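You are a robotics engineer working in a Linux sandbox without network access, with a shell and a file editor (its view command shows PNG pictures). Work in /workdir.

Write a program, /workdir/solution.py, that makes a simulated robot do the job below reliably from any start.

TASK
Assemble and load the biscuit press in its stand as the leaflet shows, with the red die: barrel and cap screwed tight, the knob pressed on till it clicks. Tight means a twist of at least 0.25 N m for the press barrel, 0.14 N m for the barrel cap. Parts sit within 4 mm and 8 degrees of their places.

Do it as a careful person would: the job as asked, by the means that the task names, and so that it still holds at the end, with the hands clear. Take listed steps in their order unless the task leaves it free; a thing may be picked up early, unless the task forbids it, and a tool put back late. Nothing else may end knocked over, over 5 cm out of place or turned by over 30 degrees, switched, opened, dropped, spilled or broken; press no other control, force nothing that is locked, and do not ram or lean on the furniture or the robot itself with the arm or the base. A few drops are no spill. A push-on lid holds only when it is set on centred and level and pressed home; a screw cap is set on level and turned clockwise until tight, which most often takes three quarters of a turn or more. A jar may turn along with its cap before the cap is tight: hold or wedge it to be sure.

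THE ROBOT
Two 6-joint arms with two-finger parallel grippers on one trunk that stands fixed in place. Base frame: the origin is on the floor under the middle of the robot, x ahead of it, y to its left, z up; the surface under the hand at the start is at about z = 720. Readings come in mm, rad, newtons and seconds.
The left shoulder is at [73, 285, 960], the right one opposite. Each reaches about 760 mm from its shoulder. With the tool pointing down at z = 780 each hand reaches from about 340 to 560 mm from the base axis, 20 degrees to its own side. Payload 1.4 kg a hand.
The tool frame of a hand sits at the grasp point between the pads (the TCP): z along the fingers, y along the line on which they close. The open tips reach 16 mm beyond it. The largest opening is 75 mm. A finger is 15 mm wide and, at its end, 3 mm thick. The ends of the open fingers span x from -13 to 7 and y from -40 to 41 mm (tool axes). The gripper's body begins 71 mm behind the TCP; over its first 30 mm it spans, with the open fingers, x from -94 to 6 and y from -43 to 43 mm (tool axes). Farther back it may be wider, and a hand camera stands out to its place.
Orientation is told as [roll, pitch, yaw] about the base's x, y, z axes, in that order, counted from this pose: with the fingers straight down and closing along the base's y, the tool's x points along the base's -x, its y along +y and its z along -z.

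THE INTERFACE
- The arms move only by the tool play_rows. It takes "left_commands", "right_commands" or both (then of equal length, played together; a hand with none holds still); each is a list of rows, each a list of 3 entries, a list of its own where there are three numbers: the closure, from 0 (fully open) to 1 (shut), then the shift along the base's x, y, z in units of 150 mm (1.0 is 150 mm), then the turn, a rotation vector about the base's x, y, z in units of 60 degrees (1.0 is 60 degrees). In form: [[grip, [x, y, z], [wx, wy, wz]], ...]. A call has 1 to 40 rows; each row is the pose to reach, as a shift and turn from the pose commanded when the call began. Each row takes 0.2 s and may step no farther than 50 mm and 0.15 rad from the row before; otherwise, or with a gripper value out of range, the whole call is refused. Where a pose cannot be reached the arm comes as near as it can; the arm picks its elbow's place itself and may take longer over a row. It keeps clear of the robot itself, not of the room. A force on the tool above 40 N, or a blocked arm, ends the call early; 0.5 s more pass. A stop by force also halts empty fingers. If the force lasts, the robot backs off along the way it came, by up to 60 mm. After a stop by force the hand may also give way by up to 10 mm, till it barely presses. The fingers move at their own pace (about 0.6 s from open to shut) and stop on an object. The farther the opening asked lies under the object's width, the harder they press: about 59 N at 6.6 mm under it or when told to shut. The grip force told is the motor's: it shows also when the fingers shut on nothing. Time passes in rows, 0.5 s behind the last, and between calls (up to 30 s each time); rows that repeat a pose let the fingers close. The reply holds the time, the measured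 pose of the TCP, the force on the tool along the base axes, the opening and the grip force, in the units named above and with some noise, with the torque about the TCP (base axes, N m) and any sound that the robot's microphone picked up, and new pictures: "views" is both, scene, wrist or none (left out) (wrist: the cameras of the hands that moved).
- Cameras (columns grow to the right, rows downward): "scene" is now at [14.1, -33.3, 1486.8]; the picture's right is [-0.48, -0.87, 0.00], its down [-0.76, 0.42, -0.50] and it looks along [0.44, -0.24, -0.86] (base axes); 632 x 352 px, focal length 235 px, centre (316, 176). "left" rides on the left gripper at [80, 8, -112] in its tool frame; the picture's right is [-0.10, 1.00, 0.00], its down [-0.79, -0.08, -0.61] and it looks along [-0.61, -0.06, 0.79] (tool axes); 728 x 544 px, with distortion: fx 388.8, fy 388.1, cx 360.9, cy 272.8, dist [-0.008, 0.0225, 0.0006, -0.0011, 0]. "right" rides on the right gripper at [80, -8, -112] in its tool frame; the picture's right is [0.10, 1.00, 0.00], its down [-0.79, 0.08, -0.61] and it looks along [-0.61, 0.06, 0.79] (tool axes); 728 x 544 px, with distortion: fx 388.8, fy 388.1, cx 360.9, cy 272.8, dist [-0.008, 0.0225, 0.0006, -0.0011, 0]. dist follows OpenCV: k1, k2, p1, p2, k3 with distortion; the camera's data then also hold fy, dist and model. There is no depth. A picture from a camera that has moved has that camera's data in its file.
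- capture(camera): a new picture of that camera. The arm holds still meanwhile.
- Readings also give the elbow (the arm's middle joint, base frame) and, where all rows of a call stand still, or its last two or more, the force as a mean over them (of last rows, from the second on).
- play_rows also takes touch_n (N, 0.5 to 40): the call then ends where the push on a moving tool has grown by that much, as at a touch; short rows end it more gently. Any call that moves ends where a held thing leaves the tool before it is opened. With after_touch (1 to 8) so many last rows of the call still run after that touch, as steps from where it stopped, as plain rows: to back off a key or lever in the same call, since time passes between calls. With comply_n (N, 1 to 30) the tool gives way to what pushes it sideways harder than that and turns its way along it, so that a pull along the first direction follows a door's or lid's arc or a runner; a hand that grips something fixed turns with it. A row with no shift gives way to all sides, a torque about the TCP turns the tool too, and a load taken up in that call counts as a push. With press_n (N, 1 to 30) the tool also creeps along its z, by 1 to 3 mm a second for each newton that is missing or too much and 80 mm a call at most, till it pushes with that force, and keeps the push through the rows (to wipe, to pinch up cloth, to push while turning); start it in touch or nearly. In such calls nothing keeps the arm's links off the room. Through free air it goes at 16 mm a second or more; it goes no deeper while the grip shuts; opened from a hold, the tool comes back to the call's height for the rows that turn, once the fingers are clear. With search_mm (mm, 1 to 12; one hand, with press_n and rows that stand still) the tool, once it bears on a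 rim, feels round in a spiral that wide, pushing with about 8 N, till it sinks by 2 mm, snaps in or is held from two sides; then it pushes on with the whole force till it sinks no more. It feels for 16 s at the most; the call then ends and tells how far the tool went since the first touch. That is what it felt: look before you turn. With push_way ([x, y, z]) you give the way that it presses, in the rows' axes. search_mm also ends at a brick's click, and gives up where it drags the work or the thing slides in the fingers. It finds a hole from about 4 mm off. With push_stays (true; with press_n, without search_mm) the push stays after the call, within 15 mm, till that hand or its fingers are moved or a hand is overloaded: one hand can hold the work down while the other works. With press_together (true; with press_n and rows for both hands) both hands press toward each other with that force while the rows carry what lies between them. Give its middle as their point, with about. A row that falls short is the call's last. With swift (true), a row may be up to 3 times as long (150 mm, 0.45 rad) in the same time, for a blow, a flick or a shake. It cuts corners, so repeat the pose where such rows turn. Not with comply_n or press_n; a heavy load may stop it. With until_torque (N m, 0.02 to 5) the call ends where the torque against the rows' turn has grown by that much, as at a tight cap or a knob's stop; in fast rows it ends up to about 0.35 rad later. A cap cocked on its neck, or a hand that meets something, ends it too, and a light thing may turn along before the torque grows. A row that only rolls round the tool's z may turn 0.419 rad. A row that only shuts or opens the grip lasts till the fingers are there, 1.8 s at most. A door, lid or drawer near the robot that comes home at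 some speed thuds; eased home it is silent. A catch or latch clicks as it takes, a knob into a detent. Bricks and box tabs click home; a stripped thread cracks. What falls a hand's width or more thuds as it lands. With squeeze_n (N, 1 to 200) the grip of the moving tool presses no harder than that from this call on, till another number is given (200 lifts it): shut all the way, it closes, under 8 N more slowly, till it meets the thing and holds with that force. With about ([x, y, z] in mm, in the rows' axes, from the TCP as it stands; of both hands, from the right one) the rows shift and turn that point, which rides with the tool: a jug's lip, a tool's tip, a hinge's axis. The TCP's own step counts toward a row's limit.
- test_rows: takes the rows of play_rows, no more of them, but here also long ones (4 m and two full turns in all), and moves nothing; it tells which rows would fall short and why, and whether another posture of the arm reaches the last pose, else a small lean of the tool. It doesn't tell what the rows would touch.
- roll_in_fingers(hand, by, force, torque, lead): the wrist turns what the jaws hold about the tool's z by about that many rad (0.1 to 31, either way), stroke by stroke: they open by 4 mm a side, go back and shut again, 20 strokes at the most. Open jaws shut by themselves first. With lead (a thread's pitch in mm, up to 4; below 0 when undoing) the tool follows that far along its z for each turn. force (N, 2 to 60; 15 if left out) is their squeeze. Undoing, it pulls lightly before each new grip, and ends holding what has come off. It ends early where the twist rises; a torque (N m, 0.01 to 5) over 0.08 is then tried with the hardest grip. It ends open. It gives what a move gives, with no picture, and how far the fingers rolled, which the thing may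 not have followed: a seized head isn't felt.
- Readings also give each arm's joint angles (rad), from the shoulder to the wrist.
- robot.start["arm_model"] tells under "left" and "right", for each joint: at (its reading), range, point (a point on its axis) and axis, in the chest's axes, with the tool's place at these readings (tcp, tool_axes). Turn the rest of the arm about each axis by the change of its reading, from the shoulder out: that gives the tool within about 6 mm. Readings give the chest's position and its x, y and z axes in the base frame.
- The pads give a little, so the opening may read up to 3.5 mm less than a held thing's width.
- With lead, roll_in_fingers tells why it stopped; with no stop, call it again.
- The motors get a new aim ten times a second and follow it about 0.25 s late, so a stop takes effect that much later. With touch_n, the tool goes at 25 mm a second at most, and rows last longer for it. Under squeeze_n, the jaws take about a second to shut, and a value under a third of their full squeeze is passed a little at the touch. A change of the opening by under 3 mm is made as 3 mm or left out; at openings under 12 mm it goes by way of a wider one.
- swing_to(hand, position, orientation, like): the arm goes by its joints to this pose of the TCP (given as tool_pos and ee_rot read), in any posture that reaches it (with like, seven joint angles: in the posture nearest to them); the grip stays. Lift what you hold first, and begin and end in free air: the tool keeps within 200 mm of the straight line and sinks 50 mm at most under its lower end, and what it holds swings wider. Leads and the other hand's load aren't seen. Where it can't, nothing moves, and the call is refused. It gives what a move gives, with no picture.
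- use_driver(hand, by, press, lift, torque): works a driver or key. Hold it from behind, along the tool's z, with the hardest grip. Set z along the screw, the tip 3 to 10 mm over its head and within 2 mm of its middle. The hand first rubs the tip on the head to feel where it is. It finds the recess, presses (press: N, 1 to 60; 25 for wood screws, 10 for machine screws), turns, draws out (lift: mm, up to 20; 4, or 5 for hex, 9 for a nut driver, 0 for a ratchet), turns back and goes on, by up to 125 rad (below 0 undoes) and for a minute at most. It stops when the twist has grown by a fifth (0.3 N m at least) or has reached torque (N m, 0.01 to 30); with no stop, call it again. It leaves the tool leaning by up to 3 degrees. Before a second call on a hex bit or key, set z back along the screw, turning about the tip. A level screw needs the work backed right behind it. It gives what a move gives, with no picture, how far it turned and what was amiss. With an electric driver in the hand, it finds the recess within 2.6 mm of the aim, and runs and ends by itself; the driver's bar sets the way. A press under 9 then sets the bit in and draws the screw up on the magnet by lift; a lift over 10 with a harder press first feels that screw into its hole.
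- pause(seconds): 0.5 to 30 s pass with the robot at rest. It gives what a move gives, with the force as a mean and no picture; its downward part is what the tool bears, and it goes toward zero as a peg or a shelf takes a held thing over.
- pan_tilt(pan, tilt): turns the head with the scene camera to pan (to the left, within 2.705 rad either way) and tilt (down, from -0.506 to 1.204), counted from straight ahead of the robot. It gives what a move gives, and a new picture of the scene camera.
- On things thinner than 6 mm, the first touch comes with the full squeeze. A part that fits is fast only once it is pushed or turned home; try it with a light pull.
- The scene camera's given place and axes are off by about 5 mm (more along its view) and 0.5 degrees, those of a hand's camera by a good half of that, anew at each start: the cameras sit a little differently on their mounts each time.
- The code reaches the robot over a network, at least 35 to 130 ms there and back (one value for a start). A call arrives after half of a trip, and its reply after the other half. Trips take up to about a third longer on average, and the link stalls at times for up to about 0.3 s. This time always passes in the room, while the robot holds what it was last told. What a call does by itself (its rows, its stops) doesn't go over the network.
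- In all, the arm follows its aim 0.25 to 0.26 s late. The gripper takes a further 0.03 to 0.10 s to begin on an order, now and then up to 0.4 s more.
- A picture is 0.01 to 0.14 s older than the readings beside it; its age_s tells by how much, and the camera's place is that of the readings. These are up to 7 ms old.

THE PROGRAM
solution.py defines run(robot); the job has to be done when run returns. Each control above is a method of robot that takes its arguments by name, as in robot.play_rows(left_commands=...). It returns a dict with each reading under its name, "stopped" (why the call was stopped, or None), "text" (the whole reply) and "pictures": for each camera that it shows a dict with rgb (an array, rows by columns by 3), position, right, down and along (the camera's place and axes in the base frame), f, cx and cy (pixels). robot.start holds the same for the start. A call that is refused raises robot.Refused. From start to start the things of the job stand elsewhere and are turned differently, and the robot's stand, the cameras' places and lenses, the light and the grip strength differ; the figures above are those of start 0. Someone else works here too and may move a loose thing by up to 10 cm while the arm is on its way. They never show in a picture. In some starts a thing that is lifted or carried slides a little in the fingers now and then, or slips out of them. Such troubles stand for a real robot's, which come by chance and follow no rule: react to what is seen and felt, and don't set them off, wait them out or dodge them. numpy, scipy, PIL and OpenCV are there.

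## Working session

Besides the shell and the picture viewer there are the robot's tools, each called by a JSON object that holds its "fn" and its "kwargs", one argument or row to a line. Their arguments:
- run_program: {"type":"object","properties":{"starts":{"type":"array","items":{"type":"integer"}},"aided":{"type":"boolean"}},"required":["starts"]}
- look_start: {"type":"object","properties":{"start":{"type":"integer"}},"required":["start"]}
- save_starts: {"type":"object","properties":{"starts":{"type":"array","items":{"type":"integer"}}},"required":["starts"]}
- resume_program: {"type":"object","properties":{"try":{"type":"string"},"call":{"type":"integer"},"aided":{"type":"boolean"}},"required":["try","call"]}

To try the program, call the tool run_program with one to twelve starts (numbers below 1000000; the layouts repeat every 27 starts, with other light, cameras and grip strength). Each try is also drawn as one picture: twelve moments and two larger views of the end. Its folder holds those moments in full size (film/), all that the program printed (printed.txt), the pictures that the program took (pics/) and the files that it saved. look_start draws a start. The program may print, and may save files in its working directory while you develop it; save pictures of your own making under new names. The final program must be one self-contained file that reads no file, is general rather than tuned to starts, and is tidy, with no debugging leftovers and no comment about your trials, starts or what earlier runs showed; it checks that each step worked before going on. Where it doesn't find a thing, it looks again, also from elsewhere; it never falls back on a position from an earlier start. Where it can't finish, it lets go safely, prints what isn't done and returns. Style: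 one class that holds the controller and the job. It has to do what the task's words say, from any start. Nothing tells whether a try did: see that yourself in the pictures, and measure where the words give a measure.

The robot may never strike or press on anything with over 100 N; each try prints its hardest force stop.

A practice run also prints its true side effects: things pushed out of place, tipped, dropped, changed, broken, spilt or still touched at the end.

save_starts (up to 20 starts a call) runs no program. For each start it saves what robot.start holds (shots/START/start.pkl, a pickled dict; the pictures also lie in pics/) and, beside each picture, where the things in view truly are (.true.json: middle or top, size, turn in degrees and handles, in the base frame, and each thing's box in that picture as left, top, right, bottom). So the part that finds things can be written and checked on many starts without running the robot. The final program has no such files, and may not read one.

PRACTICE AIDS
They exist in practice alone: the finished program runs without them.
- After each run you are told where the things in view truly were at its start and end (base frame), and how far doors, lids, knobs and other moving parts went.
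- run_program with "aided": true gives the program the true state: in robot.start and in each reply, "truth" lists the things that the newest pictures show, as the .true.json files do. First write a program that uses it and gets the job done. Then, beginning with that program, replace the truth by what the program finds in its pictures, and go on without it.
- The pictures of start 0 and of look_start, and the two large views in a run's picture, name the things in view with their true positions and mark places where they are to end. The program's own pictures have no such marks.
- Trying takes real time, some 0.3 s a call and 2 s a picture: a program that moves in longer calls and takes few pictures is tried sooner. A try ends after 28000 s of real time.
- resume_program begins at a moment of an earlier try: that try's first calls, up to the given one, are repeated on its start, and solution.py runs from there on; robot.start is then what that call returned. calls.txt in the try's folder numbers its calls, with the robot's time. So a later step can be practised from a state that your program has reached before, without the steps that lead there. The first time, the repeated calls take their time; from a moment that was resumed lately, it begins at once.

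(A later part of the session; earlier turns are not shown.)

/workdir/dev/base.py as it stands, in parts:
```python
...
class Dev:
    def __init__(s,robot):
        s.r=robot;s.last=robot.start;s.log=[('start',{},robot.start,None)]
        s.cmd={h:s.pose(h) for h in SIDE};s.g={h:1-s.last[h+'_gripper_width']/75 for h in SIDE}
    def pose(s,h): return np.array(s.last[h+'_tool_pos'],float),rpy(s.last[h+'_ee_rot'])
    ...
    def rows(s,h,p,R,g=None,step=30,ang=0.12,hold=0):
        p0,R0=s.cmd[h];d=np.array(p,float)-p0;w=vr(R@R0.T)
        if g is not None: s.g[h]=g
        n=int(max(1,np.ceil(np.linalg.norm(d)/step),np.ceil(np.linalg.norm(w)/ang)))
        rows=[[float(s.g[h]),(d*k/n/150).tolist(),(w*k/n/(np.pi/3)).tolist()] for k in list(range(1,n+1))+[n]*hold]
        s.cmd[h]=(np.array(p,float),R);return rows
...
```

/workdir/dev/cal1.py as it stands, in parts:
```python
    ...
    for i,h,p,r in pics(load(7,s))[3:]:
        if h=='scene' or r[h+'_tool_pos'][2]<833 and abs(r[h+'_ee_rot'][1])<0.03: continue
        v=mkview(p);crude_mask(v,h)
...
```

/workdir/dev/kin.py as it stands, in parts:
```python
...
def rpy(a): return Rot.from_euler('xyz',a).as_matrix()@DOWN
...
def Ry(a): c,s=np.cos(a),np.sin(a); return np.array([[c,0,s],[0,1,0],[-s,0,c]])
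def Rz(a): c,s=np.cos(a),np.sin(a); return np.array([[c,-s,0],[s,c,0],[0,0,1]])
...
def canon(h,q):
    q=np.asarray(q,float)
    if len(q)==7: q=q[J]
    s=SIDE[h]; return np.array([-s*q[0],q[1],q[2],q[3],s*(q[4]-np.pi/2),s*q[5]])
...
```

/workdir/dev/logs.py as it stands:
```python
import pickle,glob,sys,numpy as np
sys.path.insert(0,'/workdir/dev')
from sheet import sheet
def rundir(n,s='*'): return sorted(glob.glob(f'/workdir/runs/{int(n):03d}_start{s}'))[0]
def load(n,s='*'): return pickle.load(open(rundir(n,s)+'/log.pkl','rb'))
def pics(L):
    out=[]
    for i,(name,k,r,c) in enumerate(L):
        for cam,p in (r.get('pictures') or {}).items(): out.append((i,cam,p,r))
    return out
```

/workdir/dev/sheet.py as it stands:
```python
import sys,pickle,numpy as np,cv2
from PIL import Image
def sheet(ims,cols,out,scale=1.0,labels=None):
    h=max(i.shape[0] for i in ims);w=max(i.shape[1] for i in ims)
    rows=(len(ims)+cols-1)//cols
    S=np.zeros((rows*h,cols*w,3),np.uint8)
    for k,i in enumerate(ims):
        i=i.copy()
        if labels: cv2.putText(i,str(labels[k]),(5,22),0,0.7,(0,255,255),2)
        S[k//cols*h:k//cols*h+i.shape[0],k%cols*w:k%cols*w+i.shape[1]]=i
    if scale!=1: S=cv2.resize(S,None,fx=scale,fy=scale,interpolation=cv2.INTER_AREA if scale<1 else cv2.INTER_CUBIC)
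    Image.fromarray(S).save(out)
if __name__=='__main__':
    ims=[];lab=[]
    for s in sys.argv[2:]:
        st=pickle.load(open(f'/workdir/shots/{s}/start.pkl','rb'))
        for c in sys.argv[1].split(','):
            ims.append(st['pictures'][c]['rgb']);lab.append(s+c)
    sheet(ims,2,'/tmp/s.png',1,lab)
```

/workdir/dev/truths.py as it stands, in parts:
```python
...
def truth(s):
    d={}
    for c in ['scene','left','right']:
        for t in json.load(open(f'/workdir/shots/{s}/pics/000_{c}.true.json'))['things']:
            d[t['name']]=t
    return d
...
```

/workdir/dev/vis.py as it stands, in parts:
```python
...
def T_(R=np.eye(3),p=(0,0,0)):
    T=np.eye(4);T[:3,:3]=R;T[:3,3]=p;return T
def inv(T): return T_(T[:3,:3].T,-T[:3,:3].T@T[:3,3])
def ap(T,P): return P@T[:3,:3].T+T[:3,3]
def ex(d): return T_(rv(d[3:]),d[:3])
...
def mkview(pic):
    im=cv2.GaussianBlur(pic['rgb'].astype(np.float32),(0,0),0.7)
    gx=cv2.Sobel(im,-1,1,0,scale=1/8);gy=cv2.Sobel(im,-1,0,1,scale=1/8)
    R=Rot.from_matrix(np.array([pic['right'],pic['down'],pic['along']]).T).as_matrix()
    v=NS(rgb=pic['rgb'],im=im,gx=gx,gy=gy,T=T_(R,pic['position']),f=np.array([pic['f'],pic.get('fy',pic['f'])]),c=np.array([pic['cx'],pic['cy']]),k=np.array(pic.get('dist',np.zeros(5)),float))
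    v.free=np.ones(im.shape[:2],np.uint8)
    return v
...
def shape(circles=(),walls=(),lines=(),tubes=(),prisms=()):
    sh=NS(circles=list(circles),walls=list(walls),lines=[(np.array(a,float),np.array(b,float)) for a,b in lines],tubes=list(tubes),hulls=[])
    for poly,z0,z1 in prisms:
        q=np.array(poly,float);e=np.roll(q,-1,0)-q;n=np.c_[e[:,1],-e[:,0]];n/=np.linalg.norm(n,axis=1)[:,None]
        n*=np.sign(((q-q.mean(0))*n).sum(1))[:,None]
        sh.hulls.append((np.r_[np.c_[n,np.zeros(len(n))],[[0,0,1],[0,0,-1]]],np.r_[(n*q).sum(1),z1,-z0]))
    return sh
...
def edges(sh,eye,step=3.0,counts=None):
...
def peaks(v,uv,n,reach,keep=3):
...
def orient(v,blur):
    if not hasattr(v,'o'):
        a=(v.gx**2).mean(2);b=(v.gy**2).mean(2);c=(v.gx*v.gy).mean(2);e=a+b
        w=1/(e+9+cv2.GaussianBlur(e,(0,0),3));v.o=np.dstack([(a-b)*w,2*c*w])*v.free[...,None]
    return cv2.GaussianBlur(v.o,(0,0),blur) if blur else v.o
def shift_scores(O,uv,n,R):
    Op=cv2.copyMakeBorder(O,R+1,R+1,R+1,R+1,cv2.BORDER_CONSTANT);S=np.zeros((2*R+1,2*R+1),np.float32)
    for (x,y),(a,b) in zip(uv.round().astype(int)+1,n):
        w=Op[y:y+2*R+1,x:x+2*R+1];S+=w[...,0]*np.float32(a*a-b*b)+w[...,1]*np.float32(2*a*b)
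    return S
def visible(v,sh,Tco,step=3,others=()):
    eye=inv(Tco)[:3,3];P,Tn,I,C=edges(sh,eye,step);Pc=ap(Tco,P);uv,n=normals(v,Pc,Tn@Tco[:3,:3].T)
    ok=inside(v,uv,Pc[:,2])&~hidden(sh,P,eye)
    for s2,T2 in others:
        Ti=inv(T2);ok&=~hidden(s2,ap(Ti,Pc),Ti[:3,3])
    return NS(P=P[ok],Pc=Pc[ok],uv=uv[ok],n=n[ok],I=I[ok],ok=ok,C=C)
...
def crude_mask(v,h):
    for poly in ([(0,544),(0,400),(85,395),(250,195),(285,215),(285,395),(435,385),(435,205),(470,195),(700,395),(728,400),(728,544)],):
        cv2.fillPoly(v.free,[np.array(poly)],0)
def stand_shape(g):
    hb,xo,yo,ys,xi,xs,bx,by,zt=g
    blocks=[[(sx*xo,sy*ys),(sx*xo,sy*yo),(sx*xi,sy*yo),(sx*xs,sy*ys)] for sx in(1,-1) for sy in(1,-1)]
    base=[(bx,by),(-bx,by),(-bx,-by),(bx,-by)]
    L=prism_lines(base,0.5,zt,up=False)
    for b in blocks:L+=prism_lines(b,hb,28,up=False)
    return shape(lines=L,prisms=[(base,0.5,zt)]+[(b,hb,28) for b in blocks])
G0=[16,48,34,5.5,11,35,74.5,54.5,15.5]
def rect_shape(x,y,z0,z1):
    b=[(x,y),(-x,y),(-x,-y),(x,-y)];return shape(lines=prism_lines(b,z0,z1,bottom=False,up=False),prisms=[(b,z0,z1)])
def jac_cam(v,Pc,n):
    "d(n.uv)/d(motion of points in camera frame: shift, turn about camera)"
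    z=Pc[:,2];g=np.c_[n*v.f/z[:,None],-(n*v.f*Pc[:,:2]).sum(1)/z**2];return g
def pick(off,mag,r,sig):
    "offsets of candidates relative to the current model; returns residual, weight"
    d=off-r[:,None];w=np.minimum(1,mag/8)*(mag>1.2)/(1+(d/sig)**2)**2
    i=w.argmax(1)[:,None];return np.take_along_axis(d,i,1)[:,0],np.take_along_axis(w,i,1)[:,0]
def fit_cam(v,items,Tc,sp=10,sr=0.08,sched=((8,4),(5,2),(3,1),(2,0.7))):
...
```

View /tmp/s.png

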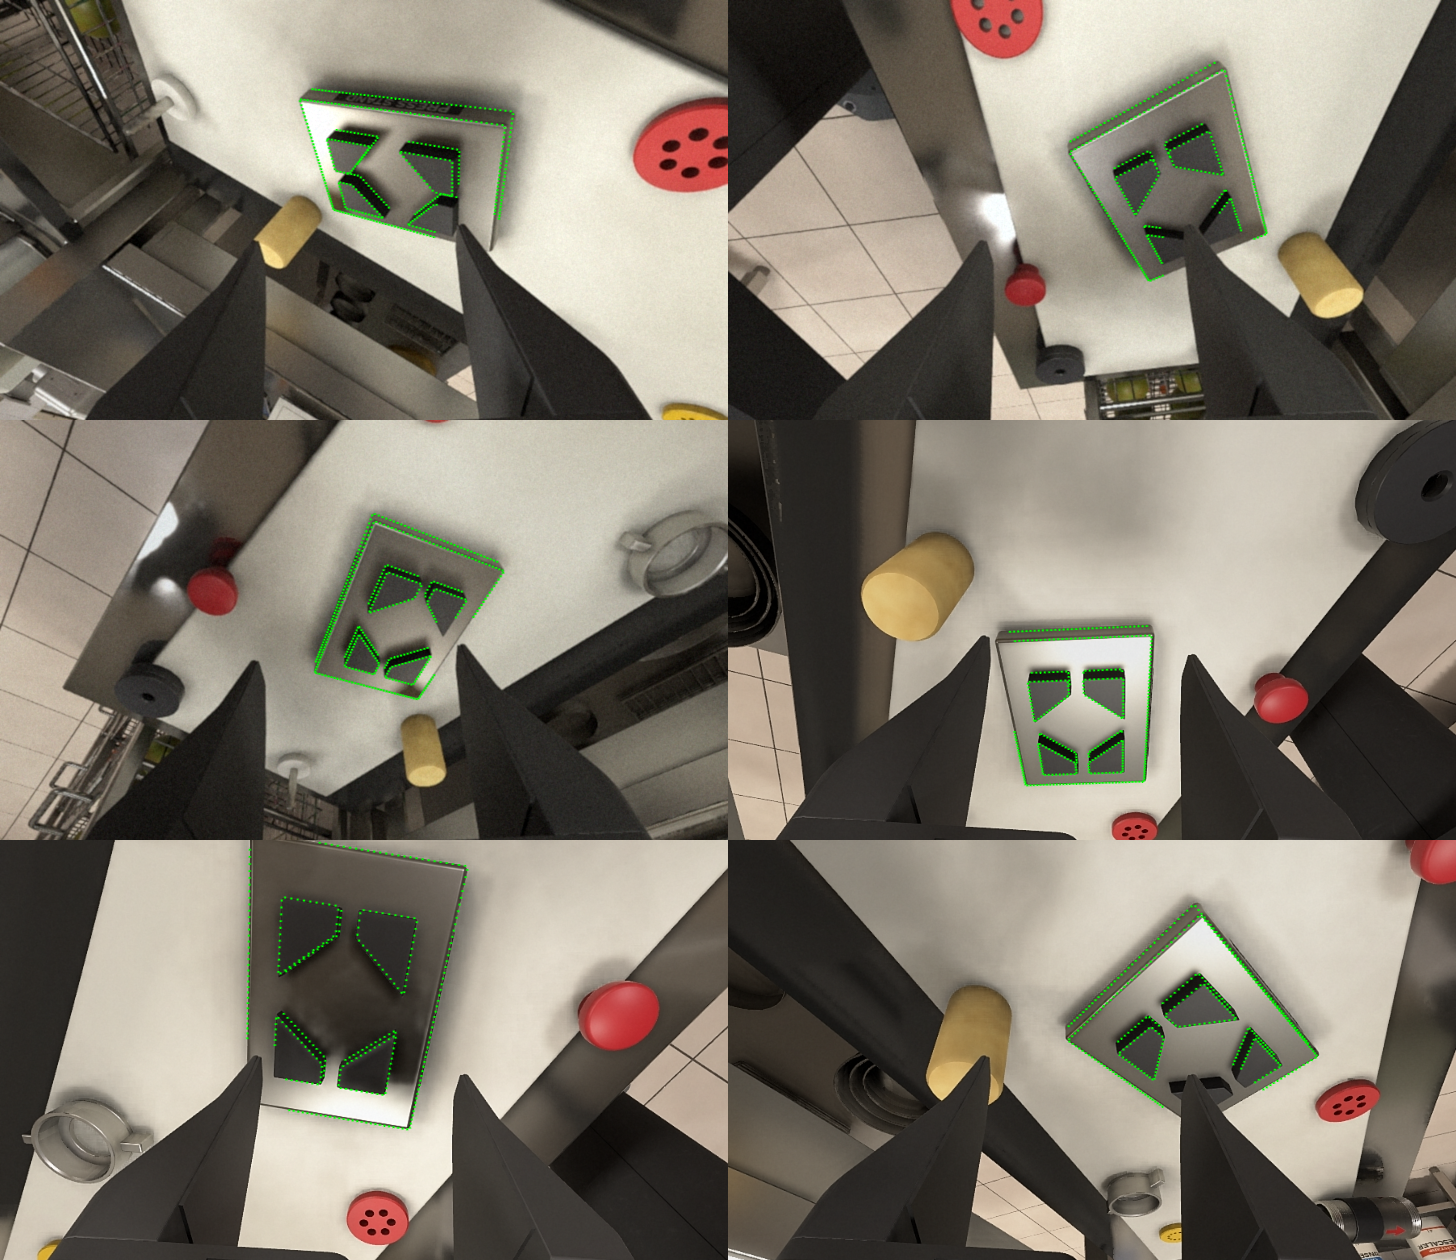

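```bash
cd /workdir; cat > dev/geo.py <<'E'
from vis import *
def wing(g):
    x0,x1,y,z0,z1=27.5,g['wx'],g['wy'],g['wz0'],g['wz'];L=[];Pr=[]
    for s in(1,-1):
        b=[(s*29.2,y),(s*x1,y),(s*x1,-y),(s*29.2,-y)]
        for z in(z0,z1):L+=[((*b[i],z),(*b[i+1],z)) for i in range(3)]
        L+=[((*b[i],z0),(*b[i],z1)) for i in(1,2)];Pr.append(([(s*x0,y),(s*x1,y),(s*x1,-y),(s*x0,-y)],z0,z1))
    return L,Pr
def mk(kind,g):
    if kind=='stand': return stand_shape([g[k] for k in 'hb xo yo ys xi xs bx by zt'.split()])
    if kind=='board':
        return rect_shape(g['x'],g['y'],-10,g['z'])
    if kind in('die','dough'): return shape([(g['rt'],g['zt']),(g['rb'],g['zb'])],[(g['r'],2,g['zt']-2)],tubes=[(0,min(g['rt'],g['rb']),g['zb'],g['zt'])])
    if kind=='cap': return shape([(g['rt'],g['zt']),(g['rb'],g['zb']),(g['rh'],19)],[(g['r'],2,17)],tubes=[(0,min(g['rt'],g['rb']),g['zb'],g['zt'])])
    if kind=='knob': return shape([(g['rt'],g['zt']),(g['rb'],g['zb']),(g['rn0'],0.3)],[(g['r'],17,24),(g['rn'],1,14)],tubes=[(0,min(g['rt'],g['rb']),g['zb'],g['zt']),(0,g['rn0'],0,16)])
    if kind=='plunger': return shape([(g['rt'],g['zt']),(g['rb'],0.3),(g['rp'],g['zp'])],[(g['r'],1,9),(g['rr'],11,62)],tubes=[(0,min(g['rt'],g['rb']),0.3,g['zt']),(0,g['rr'],10,63)])
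    if kind=='ring':
        L,Pr=wing(g)
        return shape([(g['rt'],g['zt']),(g['ri'],g['zt']),(g['rb'],0.3),(g['rh'],g['zf']),(g['rf'],g['zf'])],[(g['r'],1,23)],L,[(max(g['ri'],g['rf']),min(g['rt'],g['rb']),0.3,g['zt']),(g['rh'],28,0.3,g['zf'])],Pr)
    if kind=='barrel':
        return shape([(g['re'],g['z0']),(g['re'],g['z1']),(g['ri'],g['z0']),(g['ri'],g['z1']),(g['rb'],g['b0']),(g['rb'],g['b1'])],[(g['r'],12,50),(g['r'],82,90),(g['rw'],56,76)],tubes=[(g['ri'],g['re'],g['z0'],g['z1']),(g['ri'],g['rb'],g['b0'],g['b1'])])
GEO=dict(stand=dict(zip('hb xo yo ys xi xs bx by zt'.split(),G0)),board=dict(x=359.5,y=139.5,z=-0.4),
 die=dict(rt=23.7,zt=8.7,rb=23.7,zb=0.3,r=24),dough=dict(rt=19.7,zt=69.7,rb=19.7,zb=0.3,r=20),
 cap=dict(rt=29,zt=19,rb=28.7,zb=0.2,rh=7,r=29),knob=dict(rt=17.5,zt=26,rb=17.7,zb=15,rn0=11.5,r=18,rn=11.5),
 plunger=dict(rt=20.8,zt=10,rb=20.8,rp=3,zp=66,r=21,rr=5),
 ring=dict(rt=28.8,zt=24,ri=25.6,rb=28.8,rh=18,zf=4,rf=25.5,r=29,wx=43.8,wy=3.8,wz0=0.3,wz=14),
 barrel=dict(re=24.8,z0=0,z1=100,ri=22,rb=26.8,b0=52,b1=79,r=25,rw=27))
KIND={'press stand':'stand','winged nose ring':'ring','flower die':'die','clover die':'die','ring die':'die','press barrel':'barrel','dough log':'dough','plunger':'plunger','barrel cap':'cap','plunger knob':'knob','white prep board':'board'}
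def tpose(t):
    c=t['centre'];R=Rz(np.radians(t['yaw']))
    if t['name']=='press barrel' and t['tilt']==90: R=R@Ry(-np.pi/2);return T_(R,np.array([c[0],c[1],757])-R[:,2]*50)
    return T_(R,[c[0],c[1],730])
E
cat > dev/ba.py <<'E'
import sys;sys.path.insert(0,'/workdir/dev')
from logs import *;from geo import *;from truths import truth
import os
np.set_printoptions(precision=2,suppress=True,linewidth=200)
def allvis(v,O,SH,Tc,step=3):
    Ti=inv(Tc);return {n:visible(v,SH[KIND[n]],Ti@T,step*(2 if KIND[n]=='board' else 0.6 if KIND[n]!='stand' else 1),[(SH[KIND[m]],Ti@T2) for m,T2 in O.items() if m!=n and KIND[m]!='board']) for n,T in O.items()}
if __name__=='__main__':
  if os.path.exists('/tmp/ba.pkl'): V,OB,GEO=pickle.load(open('/tmp/ba.pkl','rb'))
  else:
    V=[];OB={};SH={k:mk(k,g) for k,g in GEO.items()}
    for run,s in [(7,9),(7,3),(7,24),(4,18)]:
        O=OB[s]={n:tpose(t) for n,t in truth(s).items() if n in KIND}
        for i,h,p,r in pics(load(run,s)):
            if h=='scene' or r[h+'_gripper_width']<70: continue
            v=mkview(p);crude_mask(v,h);Om=orient(v,2);best=(-1,)
            for a in np.radians([-3,-1.5,0,1.5,3]):
                T1=v.T@ex([0,0,0,0,0,a]);E=allvis(v,O,SH,T1,8);uv=np.vstack([e.uv for e in E.values()]);n=np.vstack([e.n for e in E.values()])
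                S=shift_scores(Om,uv,n,35);j,k=np.unravel_index(S.argmax(),S.shape)
                if S.max()>best[0]:best=(S.max(),T1@ex([0,0,0,(j-35)/420,-(k-35)/420,0]))
            Tc,q,C=fit_cam(v,[(SH[KIND[n]],T) for n,T in O.items()],best[1],sched=((12,6),(8,4),(5,2),(3,1)))
            V.append(NS(run=run,s=s,i=i,h=h,pic=p,q=canon(h,r[h+'_joint angles']),Tr=T_(rpy(r[h+'_ee_rot']),r[h+'_tool_pos']),Tn=v.T,T=Tc,fit=q))
  TR={s:{n:tpose(t) for n,t in truth(s).items() if n in KIND} for s in OB}
  for reach,sig in eval(sys.argv[1]):
    SH={k:mk(k,g) for k,g in GEO.items()};idx={};N=0
    for k,g in GEO.items():
        for p in g: idx[k,p]=N;N+=1
    for s in OB:
        for n in OB[s]: idx[s,n]=N;N+=3
    H=np.zeros((N,N));b=np.zeros(N);back=[]
    for w in V:
        v=mkview(w.pic);crude_mask(v,w.h);E=allvis(v,OB[w.s],SH,w.T);rows=[];D=[];W=[];Jc=[];good=[]
        for n,e in E.items():
            if len(e.P)<3: continue
            k=KIND[n];To=OB[w.s][n];Tco=inv(w.T)@To;off,mag=peaks(v,e.uv,e.n,reach);d,wt=pick(off,mag,np.zeros(len(off)),sig)
            g=jac_cam(v,e.Pc,e.n);go=g@Tco[:3,:3];gw=g@w.T[:3,:3].T;Jr=np.zeros((len(d),N));eye=inv(Tco)[:3,3]
            for p in GEO[k]:
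                P2=edges(mk(k,{**GEO[k],p:GEO[k][p]+0.01}),eye,counts=e.C)[0][e.ok];Jr[:,idx[k,p]]=((P2-e.P)*go).sum(1)/0.01
            j=idx[w.s,n];Jr[:,j:j+2]=gw[:,:2]
            if k in('stand','board','ring','barrel'):Jr[:,j+2]=np.cross(e.P@To[:3,:3].T,gw)[:,2]
            rows.append(Jr);D.append(d);W.append(wt);Jc.append(-np.c_[g,np.cross(e.Pc,g)]);good.append((abs(d)<1)&(wt>0))
        Jr=np.vstack(rows);D=np.concatenate(D);W=np.concatenate(W);Jc=np.vstack(Jc);w.fit=np.concatenate(good).mean()
        Hc=Jc.T@(Jc*W[:,None])+np.diag([.01]*3+[100]*3);Hi=np.linalg.inv(Hc);B=Jc.T@(Jr*W[:,None]);bc=Jc.T@(W*D);w.C=Hi
        back.append((Hi,B,bc))
        if w.fit>0.5: H+=Jr.T@(Jr*W[:,None])-B.T@Hi@B;b+=Jr.T@(W*D)-B.T@Hi@bc
    H+=np.eye(N)*0.5
    for s in OB:
        for n,T in OB[s].items():
            j=idx[s,n];H[j,j]+=30;H[j+1,j+1]+=30;c=np.array([0,0,50. if KIND[n]=='barrel' else 0]);b[j:j+2]+=30*(ap(TR[s][n],c)-ap(T,c))[:2]
    x=np.linalg.solve(H,b)*1.0
    for k,g in GEO.items():
        for p in g:g[p]+=x[idx[k,p]]
    for s in OB:
        for n,T in OB[s].items():
            j=idx[s,n];T[:2,3]+=x[j:j+2];T[:3,:3]=Rz(x[j+2])@T[:3,:3]
    for w,(Hi,B,bc) in zip(V,back): w.T=w.T@ex(Hi@(bc-B@x))
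    print(reach,sig,np.round(np.percentile([w.fit for w in V],[0,5,25,50,90]),2),flush=True)
  pickle.dump((V,OB,GEO),open('/tmp/ba.pkl','wb'))
  for k,g in GEO.items():print(k,{p:round(float(x),2) for p,x in g.items()})
  print([(w.s,w.i) for w in V if w.fit<0.5])
E
rm -f /tmp/ba.pkl; time python3 dev/ba.py "[(6,3),(6,3),(5,2),(4,2),(4,1.5),(3,1.2),(3,1),(3,1),(3,1)]"
```

```text
6 3 [0.52 0.54 0.61 0.66 0.75]
6 3 [0.46 0.63 0.7  0.75 0.83]
5 2 [0.49 0.66 0.74 0.78 0.84]
4 2 [0.55 0.67 0.75 0.79 0.85]
4 1.5 [0.59 0.67 0.76 0.8  0.86]
3 1.2 [0.64 0.69 0.77 0.81 0.86]
3 1 [0.63 0.7  0.77 0.81 0.86]
3 1 [0.66 0.7  0.77 0.81 0.86]
3 1 [0.66 0.7  0.77 0.81 0.86]
stand {'hb': 16.55, 'xo': 47.77, 'yo': 33.74, 'ys': 4.87, 'xi': 10.0, 'xs': 34.64, 'bx': 74.14, 'by': 54.38, 'zt': 15.51}
board {'x': 359.64, 'y': 139.65, 'z': -0.93}
die {'rt': 23.93, 'zt': 7.88, 'rb': 23.68, 'zb': 0.74, 'r': 23.79}
dough {'rt': 18.12, 'zt': 70.18, 'rb': 19.75, 'zb': 1.84, 'r': 20.01}
cap {'rt': 28.86, 'zt': 18.67, 'rb': 28.69, 'zb': 0.37, 'rh': 6.88, 'r': 28.58}
knob {'rt': 17.35, 'zt': 25.8, 'rb': 17.62, 'zb': 16.19, 'rn0': 11.73, 'r': 17.83, 'rn': 11.59}
plunger {'rt': 20.26, 'zt': 12.11, 'rb': 20.71, 'rp': 3.02, 'zp': 66.26, 'r': 20.69, 'rr': 4.89}
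ring {'rt': 28.62, 'zt': 24.33, 'ri': 26.33, 'rb': 29.08, 'rh': 18.03, 'zf': 5.29, 'rf': 25.37, 'r': 28.77, 'wx': 43.59, 'wy': 3.59, 'wz0': 0.28, 'wz': 15.82}
barrel {'re': 24.47, 'z0': 0.03, 'z1': 99.66, 'ri': 21.52, 'rb': 26.94, 'b0': 44.93, 'b1': 74.89, 'r': 24.59, 'rw': 27.31}
[]
real	1m24.388s
user	2m18.223s
sys	0m1.044s
```

```bash
cd /workdir; export OMP_NUM_THREADS=1 OPENBLAS_NUM_THREADS=1; cat > dev/ov.py <<'E'
import sys;sys.path.insert(0,'/workdir/dev')
from ba import *
V,OB,GEO=pickle.load(open('/tmp/ba.pkl','rb'));SH={k:mk(k,g) for k,g in GEO.items()}
ims=[]
for s,i,n in eval(sys.argv[1]):
    w=[w for w in V if w.s==s and w.i==i][0];v=mkview(w.pic);crude_mask(v,w.h);e=allvis(v,OB[s],SH,w.T,5)[n]
    c=(e.uv.max(0)+e.uv.min(0))/2;r=(e.uv.max(0)-e.uv.min(0)).max()/2+8;k=470/(2*r)
    M=np.array([[-k,0,235+k*c[0]],[0,-k,235+k*c[1]]]);im=cv2.warpAffine((255*(v.rgb/255.)**0.8).astype(np.uint8),M,(470,470),flags=cv2.INTER_CUBIC)
    for u in e.uv@M[:,:2].T+M[:,2]: cv2.circle(im,tuple((u*16).round().astype(int)),18,(0,200,0),-1,cv2.LINE_AA,4)
    ims.append(im)
sheet(ims,3,'/tmp/s.png')
E
python3 dev/ov.py "[(18,37,'winged nose ring'),(18,34,'winged nose ring'),(18,55,'press barrel'),(18,53,'press barrel'),(18,46,'press barrel'),(18,28,'plunger'),(18,43,'flower die'),(18,21,'dough log'),(18,18,'plunger knob')]"
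```

```text
(no output)
```

View /tmp/s.png

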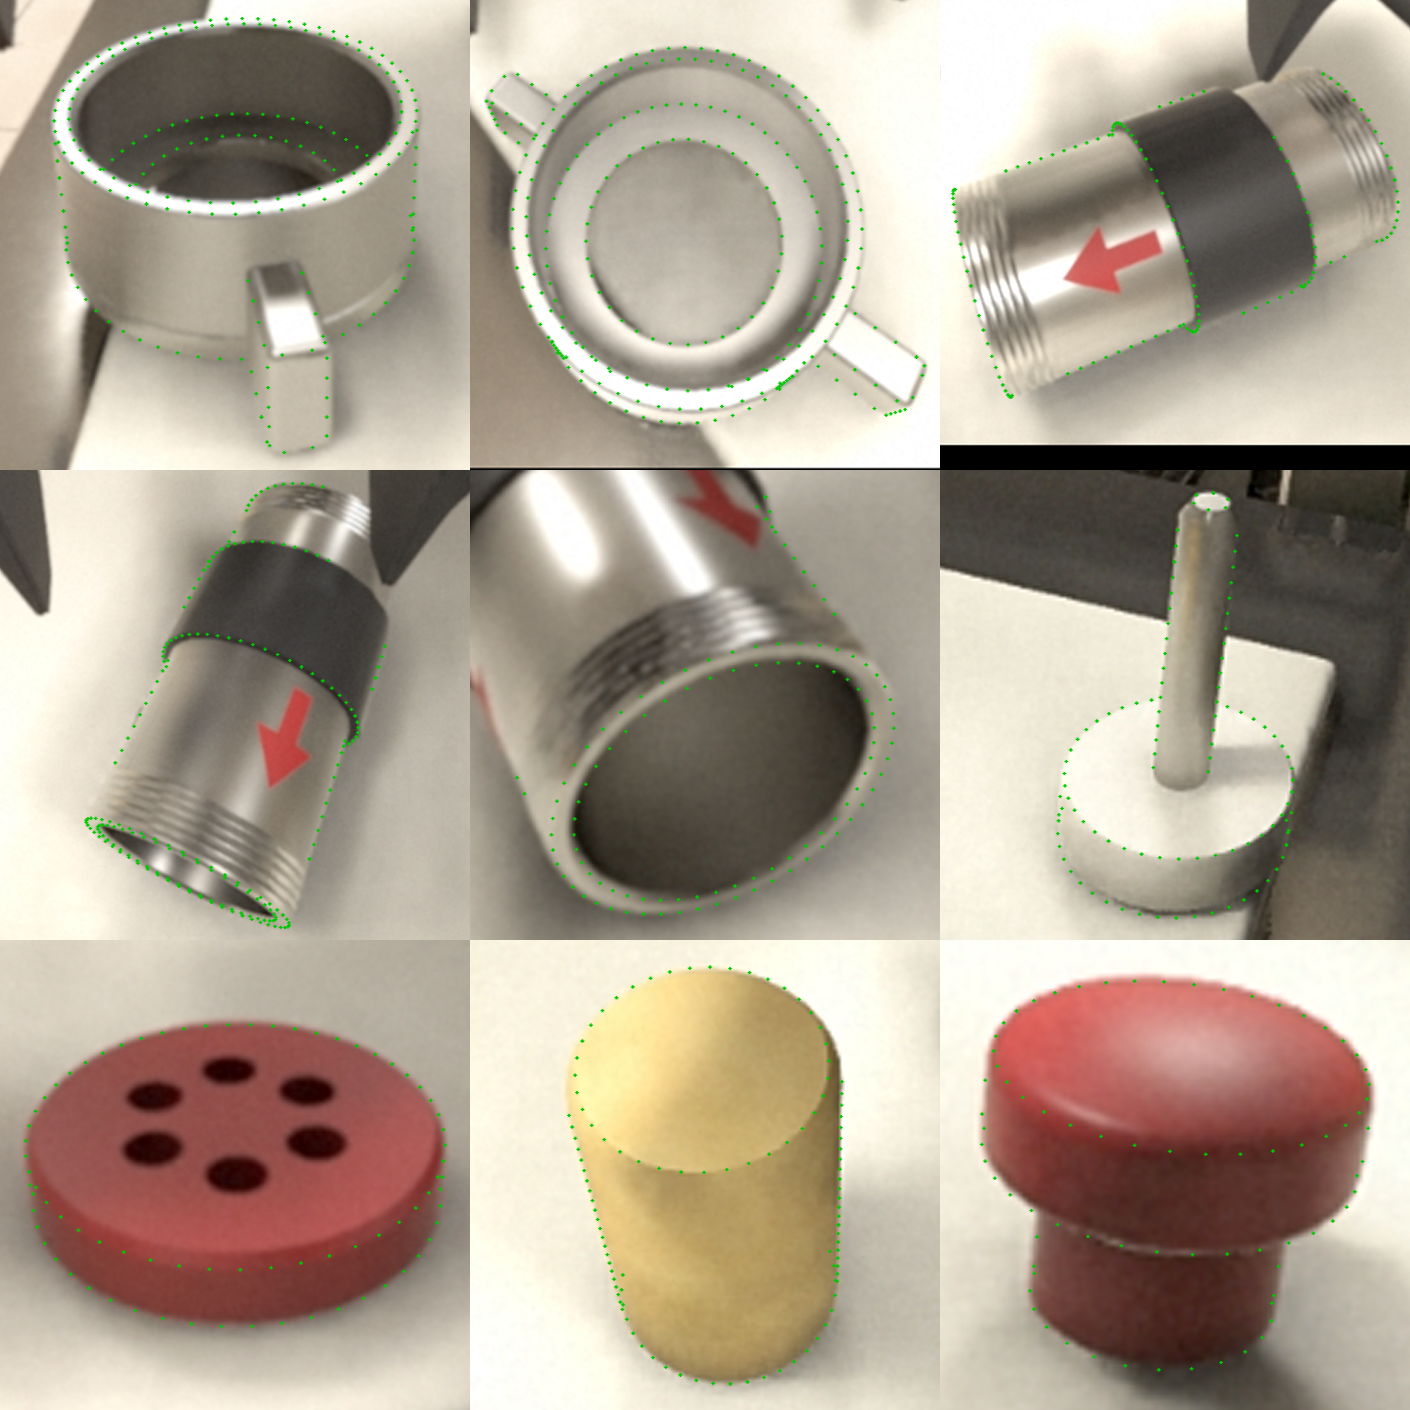

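```bash
cd /workdir; export OMP_NUM_THREADS=1 OPENBLAS_NUM_THREADS=1; cp /tmp/ba.pkl dev/ba.pkl
cat > dev/kerr.py <<'E'
import sys;sys.path.insert(0,'/workdir/dev')
from ba import *
V,OB,GEO=pickle.load(open('dev/ba.pkl','rb'))
def grav(h,q):
    p,R,P,A=fk(h,q,True)
    com=[(P[1]+P[2])/2,(P[2]+P[3])/2,(P[3]+P[4])/2,p+R@[-44,0,-125],p+R@[80,0,-111]];m=[1.5,1.0,0.8,0.7,0.1];first=[1,2,3,5,5]
    return np.array([sum(mm*A[j]@np.cross(c-P[j],[0,0,-9.81e-3]) for c,mm,f in zip(com,m,first) if f>=j) for j in range(6)])
if __name__=='__main__':
 for s in [9,3,24,18]:
  for h in SIDE:
    W=[w for w in V if w.s==s and w.h==h];A=[];B=[];Cs=[]
    for w in W:
        q=ik(h,w.Tr[:3,3],w.Tr[:3,:3]);p,R,P,Ax=fk(h,q,True);c=w.Tn[:3,3];Rc=w.Tn[:3,:3]
        Jq=np.r_[Rc.T@np.cross(Ax,c-P).T,Rc.T@Ax.T];w.Jq=Jq;w.tau=grav(h,q);w.q=q
        A.append(np.c_[Jq,np.eye(6)]);B.append(lg(inv(w.Tn)@w.T));Cs.append(w.C*1+np.diag([.1]*3+[1e-6]*3)+Jq@Jq.T*0.005**2)
    P0=np.diag([.05**-2]*6+[3**-2]*3+[.005**-2]*3)
    H=P0+sum(a.T@np.linalg.solve(c,a) for a,c in zip(A,Cs));x=np.linalg.solve(H,sum(a.T@np.linalg.solve(c,b) for a,c,b in zip(A,Cs,B)))
    res=np.array([b-a@x for a,b in zip(A,B)]);dq=np.array([np.linalg.solve(w.Jq,r) for w,r in zip(W,res)])
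    print(s,h,len(W),'off',np.degrees(x[:6]),'mount',x[6:9],np.degrees(x[9:]),'rms',res[:,:3].std(0),np.degrees(res[:,3:].std(0)),'dq',np.degrees(dq.std(0)))
    if s==3:
      for w,d in list(zip(W,dq))[:14]: print('    ',w.i,np.degrees(d+x[:6]),w.tau,np.sqrt(np.diag(w.C))[3:]*57)
E
python3 dev/kerr.py
```

```text
9 left 22 off [-2.09 -1.71  1.47 -2.14  2.92  3.57] mount [2.38 1.38 0.56] [-0.28 -0.18 -0.24] rms [1.4  2.64 1.88] [0.23 0.19 0.23] dq [0.33 0.43 0.83 0.76 0.32 0.24]
9 right 22 off [ 0.1   0.27 -0.08  0.73 -1.71 -0.06] mount [ 3.18 -0.68  3.29] [ 0.08 -0.07 -0.12] rms [1.21 1.02 0.84] [0.23 0.17 0.12] dq [0.23 0.16 0.29 0.29 0.25 0.26]
3 left 22 off [-0.7  -0.83  1.06 -1.24  1.2  -1.37] mount [ 1.54 -0.95  0.81] [-0.31 -0.19 -0.16] rms [0.88 0.96 0.92] [0.15 0.14 0.21] dq [0.14 0.23 0.3  0.28 0.16 0.17]
     0 [-0.84 -1.15  1.07 -1.36  1.   -1.04] [ 0.    8.71  5.1  -0.09  0.07 -0.  ] [0.05 0.03 0.02]
     2 [-0.5  -0.65  0.79 -0.96  1.01 -1.4 ] [ 0.   11.36  5.31  0.21 -0.07  0.02] [0.04 0.05 0.04]
     3 [-0.68 -0.94  1.72 -1.67  1.01 -1.42] [ 0.   13.2   5.09  0.11 -0.05  0.02] [0.04 0.04 0.03]
     4 [-0.6  -0.4   0.79 -1.22  1.21 -1.23] [ 0.   12.07  5.4   0.22 -0.13  0.03] [0.05 0.03 0.02]
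     5 [-0.76 -0.9   1.34 -1.39  1.45 -1.58] [ 0.   11.18  5.27  0.41  0.12 -0.05] [0.03 0.03 0.02]
     6 [-0.49 -0.86  1.01 -0.96  1.22 -1.6 ] [ 0.   10.41  5.19  0.47 -0.03  0.02] [0.03 0.03 0.03]
     7 [-0.83 -0.9   1.06 -1.34  0.97 -1.17] [ 0.   11.11  5.14 -0.06 -0.01  0.  ] [0.04 0.03 0.02]
     8 [-0.69 -1.12  1.2  -1.08  1.27 -1.63] [0.   9.45 5.07 0.56 0.01 0.02] [0.02 0.02 0.03]
     9 [-0.49 -0.98  1.06 -1.04  1.07 -1.69] [ 0.    9.91  5.24  0.5  -0.02  0.01] [0.03 0.03 0.03]
     10 [-0.84 -0.75  0.9  -1.02  1.4  -1.37] [ 0.    8.31  5.34  0.5   0.05 -0.05] [0.03 0.03 0.02]
     11 [-0.94 -0.82  0.72 -0.86  1.23 -1.26] [ 0.    9.26  5.28  0.36 -0.12  0.04] [0.04 0.04 0.03]
     12 [-0.56 -0.77  1.33 -1.45  1.15 -1.37] [ 0.   11.84  5.32  0.23  0.06 -0.02] [0.03 0.03 0.01]
     13 [-0.88 -0.71  1.12 -1.28  1.33 -1.31] [ 0.   11.42  5.31  0.38 -0.12  0.04] [0.04 0.03 0.02]
     14 [-0.47 -0.72  1.18 -1.47  1.15 -1.34] [ 0.   12.64  5.38  0.19 -0.08  0.02] [0.03 0.02 0.02]
3 right 22 off [-0.3   1.18 -1.45  2.29 -0.48  1.25] mount [0.9  1.36 2.6 ] [-0.19  0.17  0.1 ] rms [1.38 1.57 1.26] [0.17 0.19 0.13] dq [0.3  0.22 0.5  0.41 0.21 0.34]
     0 [ 0.26  1.27 -1.88  2.38 -0.14  0.52] [ 0.    6.97  5.06 -0.11 -0.01  0.  ] [0.05 0.03 0.02]
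     30 [-0.52  1.04 -1.75  2.42 -0.63  1.23] [ 0.   10.17  4.81 -0.05  0.2   0.01] [0.06 0.04 0.02]
     31 [-0.08  1.51 -0.94  1.53 -0.3   1.16] [ 0.    2.04  4.79  0.53 -0.04 -0.01] [0.02 0.02 0.03]
     32 [-0.69  1.04 -1.03  1.78 -0.19  1.78] [ 0.    5.47  4.8   0.42 -0.02  0.04] [0.04 0.03 0.02]
     33 [-0.53  1.09 -0.89  1.89 -0.05  1.74] [ 0.    3.99  4.25  0.68  0.11 -0.07] [0.02 0.03 0.03]
     34 [-0.27  1.16 -1.58  2.71 -0.62  1.11] [ 0.    7.77  4.75  0.27  0.02 -0.01] [0.04 0.02 0.02]
     35 [-0.37  1.56 -2.11  2.49 -0.65  1.06] [ 0.    9.88  4.99 -0.13 -0.02 -0.02] [0.04 0.02 0.01]
     36 [-0.15  1.1  -1.32  2.44 -0.44  1.29] [ 0.    4.56  4.74  0.57  0.02 -0.05] [0.02 0.03 0.03]
     37 [-0.13  1.25 -1.32  2.21 -0.81  1.11] [ 0.    8.09  5.1   0.03  0.13 -0.03] [0.05 0.06 0.03]
     38 [-0.02  1.32 -1.33  2.01 -0.41  1.12] [ 0.    3.66  5.18  0.43 -0.01 -0.05] [0.03 0.03 0.03]
     39 [-0.62  0.91 -1.28  2.72 -0.32  1.6 ] [ 0.    5.92  4.57  0.54  0.04 -0.05] [0.02 0.03 0.03]
     40 [-0.21  1.41 -2.    2.59 -0.53  1.06] [ 0.    8.28  5.16  0.05 -0.1   0.01] [0.04 0.02 0.01]
     41 [-0.73  0.98 -0.88  2.05 -0.24  1.66] [ 0.    4.95  4.7   0.41  0.06 -0.02] [0.03 0.03 0.03]
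     42 [-0.26  0.96 -1.3   2.3  -0.72  1.34] [ 0.    8.2   4.99  0.1   0.13 -0.01] [0.04 0.03 0.02]
24 left 22 off [-0.43 -0.99  1.17 -0.86  0.84  1.99] mount [ 1.98 -4.21  0.76] [-0.12 -0.09 -0.13] rms [1.05 1.41 1.06] [0.15 0.17 0.24] dq [0.13 0.34 0.69 0.57 0.18 0.18]
24 right 22 off [-0.32 -0.66  0.69 -0.29  0.78  0.49] mount [ 0.74 -1.8   1.04] [-0.12 -0.13 -0.12] rms [0.68 1.01 0.65] [0.14 0.13 0.13] dq [0.12 0.14 0.33 0.35 0.11 0.13]
18 left 13 off [ 0.18  1.12 -1.44  2.    0.7   2.18] mount [2.13 1.85 3.82] [-0.07  0.05 -0.04] rms [2.3  1.12 0.96] [0.2  0.21 0.18] dq [0.35 0.22 0.47 0.38 0.26 0.35]
18 right 14 off [-1.03  0.76 -1.31  1.76  1.63  1.04] mount [2.78 2.46 6.34] [ 0.12 -0.08 -0.13] rms [1.64 2.15 1.46] [0.5  0.31 0.28] dq [0.39 0.55 0.95 0.84 0.41 0.42]
```

```bash
cd /workdir; export OMP_NUM_THREADS=1 OPENBLAS_NUM_THREADS=1; cat > dev/kerr2.py <<'E'
import sys;sys.path.insert(0,'/workdir/dev')
from kerr import *
for s in [9,3,24,18]:
  L=load(7 if s!=18 else 4,s)
  for h in SIDE:
    Q=[canon(h,l[2][h+'_joint angles']) for l in L];play=np.zeros(6);PL=[play]
    for a,b in zip(Q,Q[1:]): play=np.clip(play-(b-a)/0.005,-1,1);PL.append(play)
    W=[w for w in V if w.s==s and w.h==h and w.i>0];A=[];B=[];Cs=[]
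    for w in W:
        q=ik(h,w.Tr[:3,3],w.Tr[:3,:3]);p,R,P,Ax=fk(h,q,True);c=w.Tn[:3,3];Rc=w.Tn[:3,:3]
        Jq=np.r_[Rc.T@np.cross(Ax,c-P).T,Rc.T@Ax.T];w.Jq=Jq;w.tau=grav(h,q);w.q=q;w.pl=PL[w.i]
        A.append(np.c_[Jq,np.eye(6),Jq*PL[w.i],Jq*w.tau,Jq*np.tanh(w.tau/0.1)]);B.append(lg(inv(w.Tn)@w.T));Cs.append(w.C*3+np.diag([.1]*3+[1e-6]*3)+Jq@Jq.T*0.001**2)
    P0=np.diag([.05**-2]*6+[3**-2]*3+[.005**-2]*3+[.01**-2]*6+[.01**-2]*6+[1e12,1e12,1e12]+[.005**-2]*3)
    H=P0+sum(a.T@np.linalg.solve(c,a) for a,c in zip(A,Cs));x=np.linalg.solve(H,sum(a.T@np.linalg.solve(c,b) for a,c,b in zip(A,Cs,B)))
    res=np.array([b-a@x for a,b in zip(A,B)]);dq=np.array([np.linalg.solve(w.Jq,r) for w,r in zip(W,res)])
    print(s,h,'play',np.degrees(x[12:18]),'flex',np.degrees(x[19:24]),'sgn',np.degrees(x[27:]),'rms',res[:,:3].std(0),np.degrees(res[:,3:].std(0)))
E
python3 dev/kerr2.py
```

```text
9 left play [ 0.06 -0.04  0.17  0.17 -0.03  0.02] flex [ 0.1  -0.19  0.8   0.7  -0.07] sgn [-0.03  0.21 -0.16] rms [1.38 1.67 1.21] [0.26 0.16 0.14]
9 right play [ 0.14  0.03  0.01 -0.    0.04  0.02] flex [-0.02  0.04 -0.23 -0.98 -0.03] sgn [ 0.1 -0.1 -0.1] rms [0.97 0.84 0.81] [0.18 0.15 0.08]
3 left play [ 0.07  0.04  0.04  0.04 -0.    0.03] flex [0.06 0.21 0.64 0.14 0.09] sgn [-0.1   0.11  0.13] rms [0.81 0.75 0.52] [0.13 0.12 0.16]
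3 right play [ 0.17  0.01 -0.04 -0.03 -0.01  0.03] flex [-0.03 -0.29 -0.29 -0.27 -0.1 ] sgn [ 0.17 -0.09 -0.12] rms [1.07 1.28 0.79] [0.16 0.16 0.09]
24 left play [0.08 0.06 0.04 0.04 0.14 0.04] flex [ 0.1   0.02  0.73 -0.25  0.03] sgn [-0.04 -0.03  0.1 ] rms [1.02 0.64 0.64] [0.14 0.16 0.2 ]
24 right play [ 0.08  0.01 -0.   -0.01  0.02  0.07] flex [ 0.06  0.16  0.75  0.16 -0.1 ] sgn [ 0.02  0.18 -0.22] rms [0.61 0.65 0.51] [0.11 0.08 0.07]
18 left play [0.16 0.03 0.14 0.27 0.12 0.14] flex [-0.07 -0.04 -0.36  0.05  0.  ] sgn [-0.06 -0.12  0.01] rms [1.8  0.79 0.74] [0.22 0.19 0.2 ]
18 right play [ 0.28 -0.01 -0.04 -0.04  0.18 -0.1 ] flex [ 0.04 -0.22  0.5  -0.59  0.21] sgn [-0.05 -0.12  0.52] rms [1.25 2.09 1.37] [0.51 0.23 0.27]
```

```bash
cd /workdir; export OMP_NUM_THREADS=1 OPENBLAS_NUM_THREADS=1; cat > dev/kerr3.py <<'E'
import sys;sys.path.insert(0,'/workdir/dev')
from kerr import *
from scipy.optimize import minimize
DATA=[]
def frames(h,a):
    R=Rz(a[0]);F=[np.eye(3),R];R=R@Ry(a[1]);F.append(R);R=R@Ry(a[2]-np.pi/2);F.append(R);R=R@Ry(a[3]-np.pi/2);F.append(R);R=R@Rx(a[4]);F.append(R);return F
for s in [9,3,24]:
  L=load(7 if s!=18 else 4,s)
  for h in SIDE:
    Q=[canon(h,l[2][h+'_joint angles']) for l in L];play=np.zeros(6);PL=[play]
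    for a,b in zip(Q,Q[1:]): play=np.clip(play-(b-a)/0.005,-1,1);PL.append(play)
    W=[w for w in V if w.s==s and w.h==h and w.i>0];F={};B=[];C=[];JJ=[]
    for w in W:
        q=ik(h,w.Tr[:3,3],w.Tr[:3,:3]);p,R,P,Ax=fk(h,q,True);c=w.Tn[:3,3];Rc=w.Tn[:3,:3]
        Jq=np.r_[Rc.T@np.cross(Ax,c-P).T,Rc.T@Ax.T];tau=grav(h,q);fr=frames(h,q)
        f=dict(off=Jq*.03,mountp=np.eye(6)[:,:3]*2,mountr=np.eye(6)[:,3:]*.003,play1=(Jq*PL[w.i])[:,:1]*.003,play=(Jq*PL[w.i])[:,1:]*.002,flexw=(Jq*tau)[:,3:]*.01,flex=(Jq*tau)[:,1:3]*.001,sgn=(Jq*np.tanh(tau/0.05))[:,3:]*.003,
          sc=np.c_[Jq*np.sin(q),Jq*np.cos(q)]*.003,sc2=np.c_[Jq*np.sin(2*q),Jq*np.cos(2*q)]*.002,
          link=np.hstack([np.r_[Rc.T@x,np.zeros((3,3))] for x in fr]),
          tilt=np.hstack([np.r_[Rc.T@np.cross(x.T,c-pp).T,Rc.T@x] for x,pp in zip(fr,P)])*.003)
        for k in f:F.setdefault(k,[]).append(f[k])
        B.append(lg(inv(w.Tn)@w.T));C.append(w.C);JJ.append(Jq)
    from scipy.linalg import block_diag as bd
    K={k:np.vstack(x)@np.vstack(x).T for k,x in F.items()};K['vis']=bd(*C)
    for j in range(6):K['n%d'%j]=bd(*[np.outer(x[:,j],x[:,j])*np.radians(.1)**2 for x in JJ])
    K['np']=np.diag(np.tile([1,1,1,0,0,0.],len(W)))*.1
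    DATA.append((K,np.concatenate(B),F))
ks=list(DATA[0][0])
def nll(x):
    t=0;g=np.zeros(len(x))
    for K,y,F in DATA:
        S=sum(np.exp(2*a)*K[k] for a,k in zip(x,ks));Si=np.linalg.inv(S);al=Si@y;t+=.5*y@al+.5*np.linalg.slogdet(S)[1];M=Si-np.outer(al,al)
        g+=[np.exp(2*a)*(M*K[k]).sum() for a,k in zip(x,ks)]
    return t,g
r=minimize(nll,np.zeros(len(ks)),jac=True,method='L-BFGS-B',bounds=[(-4,3)]*len(ks));print(r.fun,{k:round(float(np.exp(a)),2) for k,a in zip(ks,r.x)})
for K,y,F in DATA:
    S=sum(np.exp(2*a)*K[k] for a,k in zip(r.x,ks));al=np.linalg.solve(S,y)
    print(*[(k,np.exp(2*r.x[ks.index(k)])*np.vstack(F[k]).T@al*u) for k,u in [('play1',.003*57),('play',.002*57),('sgn',.003*57),('flexw',.57),('flex',.057)]])
E
python3 dev/kerr3.py
```

```text
-2190.415308986384 {'off': 0.51, 'mountp': 0.89, 'mountr': 0.97, 'play1': 0.7, 'play': 0.23, 'flexw': 1.33, 'flex': 0.69, 'sgn': 0.17, 'sc': 0.02, 'sc2': 0.16, 'link': 2.1, 'tilt': 2.0, 'vis': 1.66, 'n0': 0.33, 'n1': 0.02, 'n2': 0.02, 'n3': 0.13, 'n4': 0.25, 'n5': 0.02, 'np': 0.65}
('play1', array([0.12])) ('play', array([ 0.01, -0.01, -0.02,  0.02,  0.01])) ('sgn', array([ 0.01,  0.01, -0.  ])) ('flexw', array([ 0.49,  1.19, -0.04])) ('flex', array([ 0.04, -0.02]))
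('play1', array([0.11])) ('play', array([ 0.03, -0.  , -0.  ,  0.04,  0.01])) ('sgn', array([0.05, 0.01, 0.01])) ('flexw', array([0.44, 0.31, 0.42])) ('flex', array([ 0.04, -0.02]))
('play1', array([0.11])) ('play', array([0.03, 0.01, 0.01, 0.05, 0.03])) ('sgn', array([ 0.01, -0.01,  0.01])) ('flexw', array([0.43, 1.29, 0.37])) ('flex', array([0.05, 0.05]))
('play1', array([0.13])) ('play', array([ 0.01, -0.  ,  0.03,  0.03,  0.02])) ('sgn', array([ 0.04,  0.  , -0.  ])) ('flexw', array([ 0.49,  1.36, -0.32])) ('flex', array([0.03, 0.02]))
('play1', array([0.12])) ('play', array([ 0.02, -0.01, -0.  ,  0.07,  0.03])) ('sgn', array([ 0.01,  0.02, -0.  ])) ('flexw', array([ 0.38,  0.76, -0.  ])) ('flex', array([0.04, 0.02]))
('play1', array([0.13])) ('play', array([ 0.  , -0.  ,  0.01,  0.03,  0.02])) ('sgn', array([ 0.03,  0.01, -0.  ])) ('flexw', array([ 0.45,  0.89, -0.09])) ('flex', array([0.03, 0.01]))
```

```bash
cd /workdir
python3 - <<'E'
import sys;sys.path.insert(0,'dev')
from logs import *
import cv2
P=[p for p in pics(load(7,3)) if p[1]=='right'][-5:]
print([(p[0],p[3]['right_gripper_width']) for p in P])
ims=[]
for p in [P[0],P[3]]:
    im=(255*(p[2]['rgb'][190:544,40:700]/255.)**0.55).astype(np.uint8);im=cv2.resize(im,None,fx=2.2,fy=2.2,interpolation=cv2.INTER_CUBIC)
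    for x in range(50,700,50):
        for y in range(200,544,50):
            c=(int((x-40+.5)*2.2),int((y-190+.5)*2.2));cv2.circle(im,c,2,(255,0,0),-1)
            if y==200:cv2.putText(im,str(x),c,0,.5,(255,0,0))
            if x==50:cv2.putText(im,str(y),c,0,.5,(255,0,0))
    ims.append(im)
sheet(ims,1,'/tmp/s.png')
E
```

```text
[(51, 75.0), (52, 56.0), (53, 38.1), (54, 19.0), (55, 0.0)]
```

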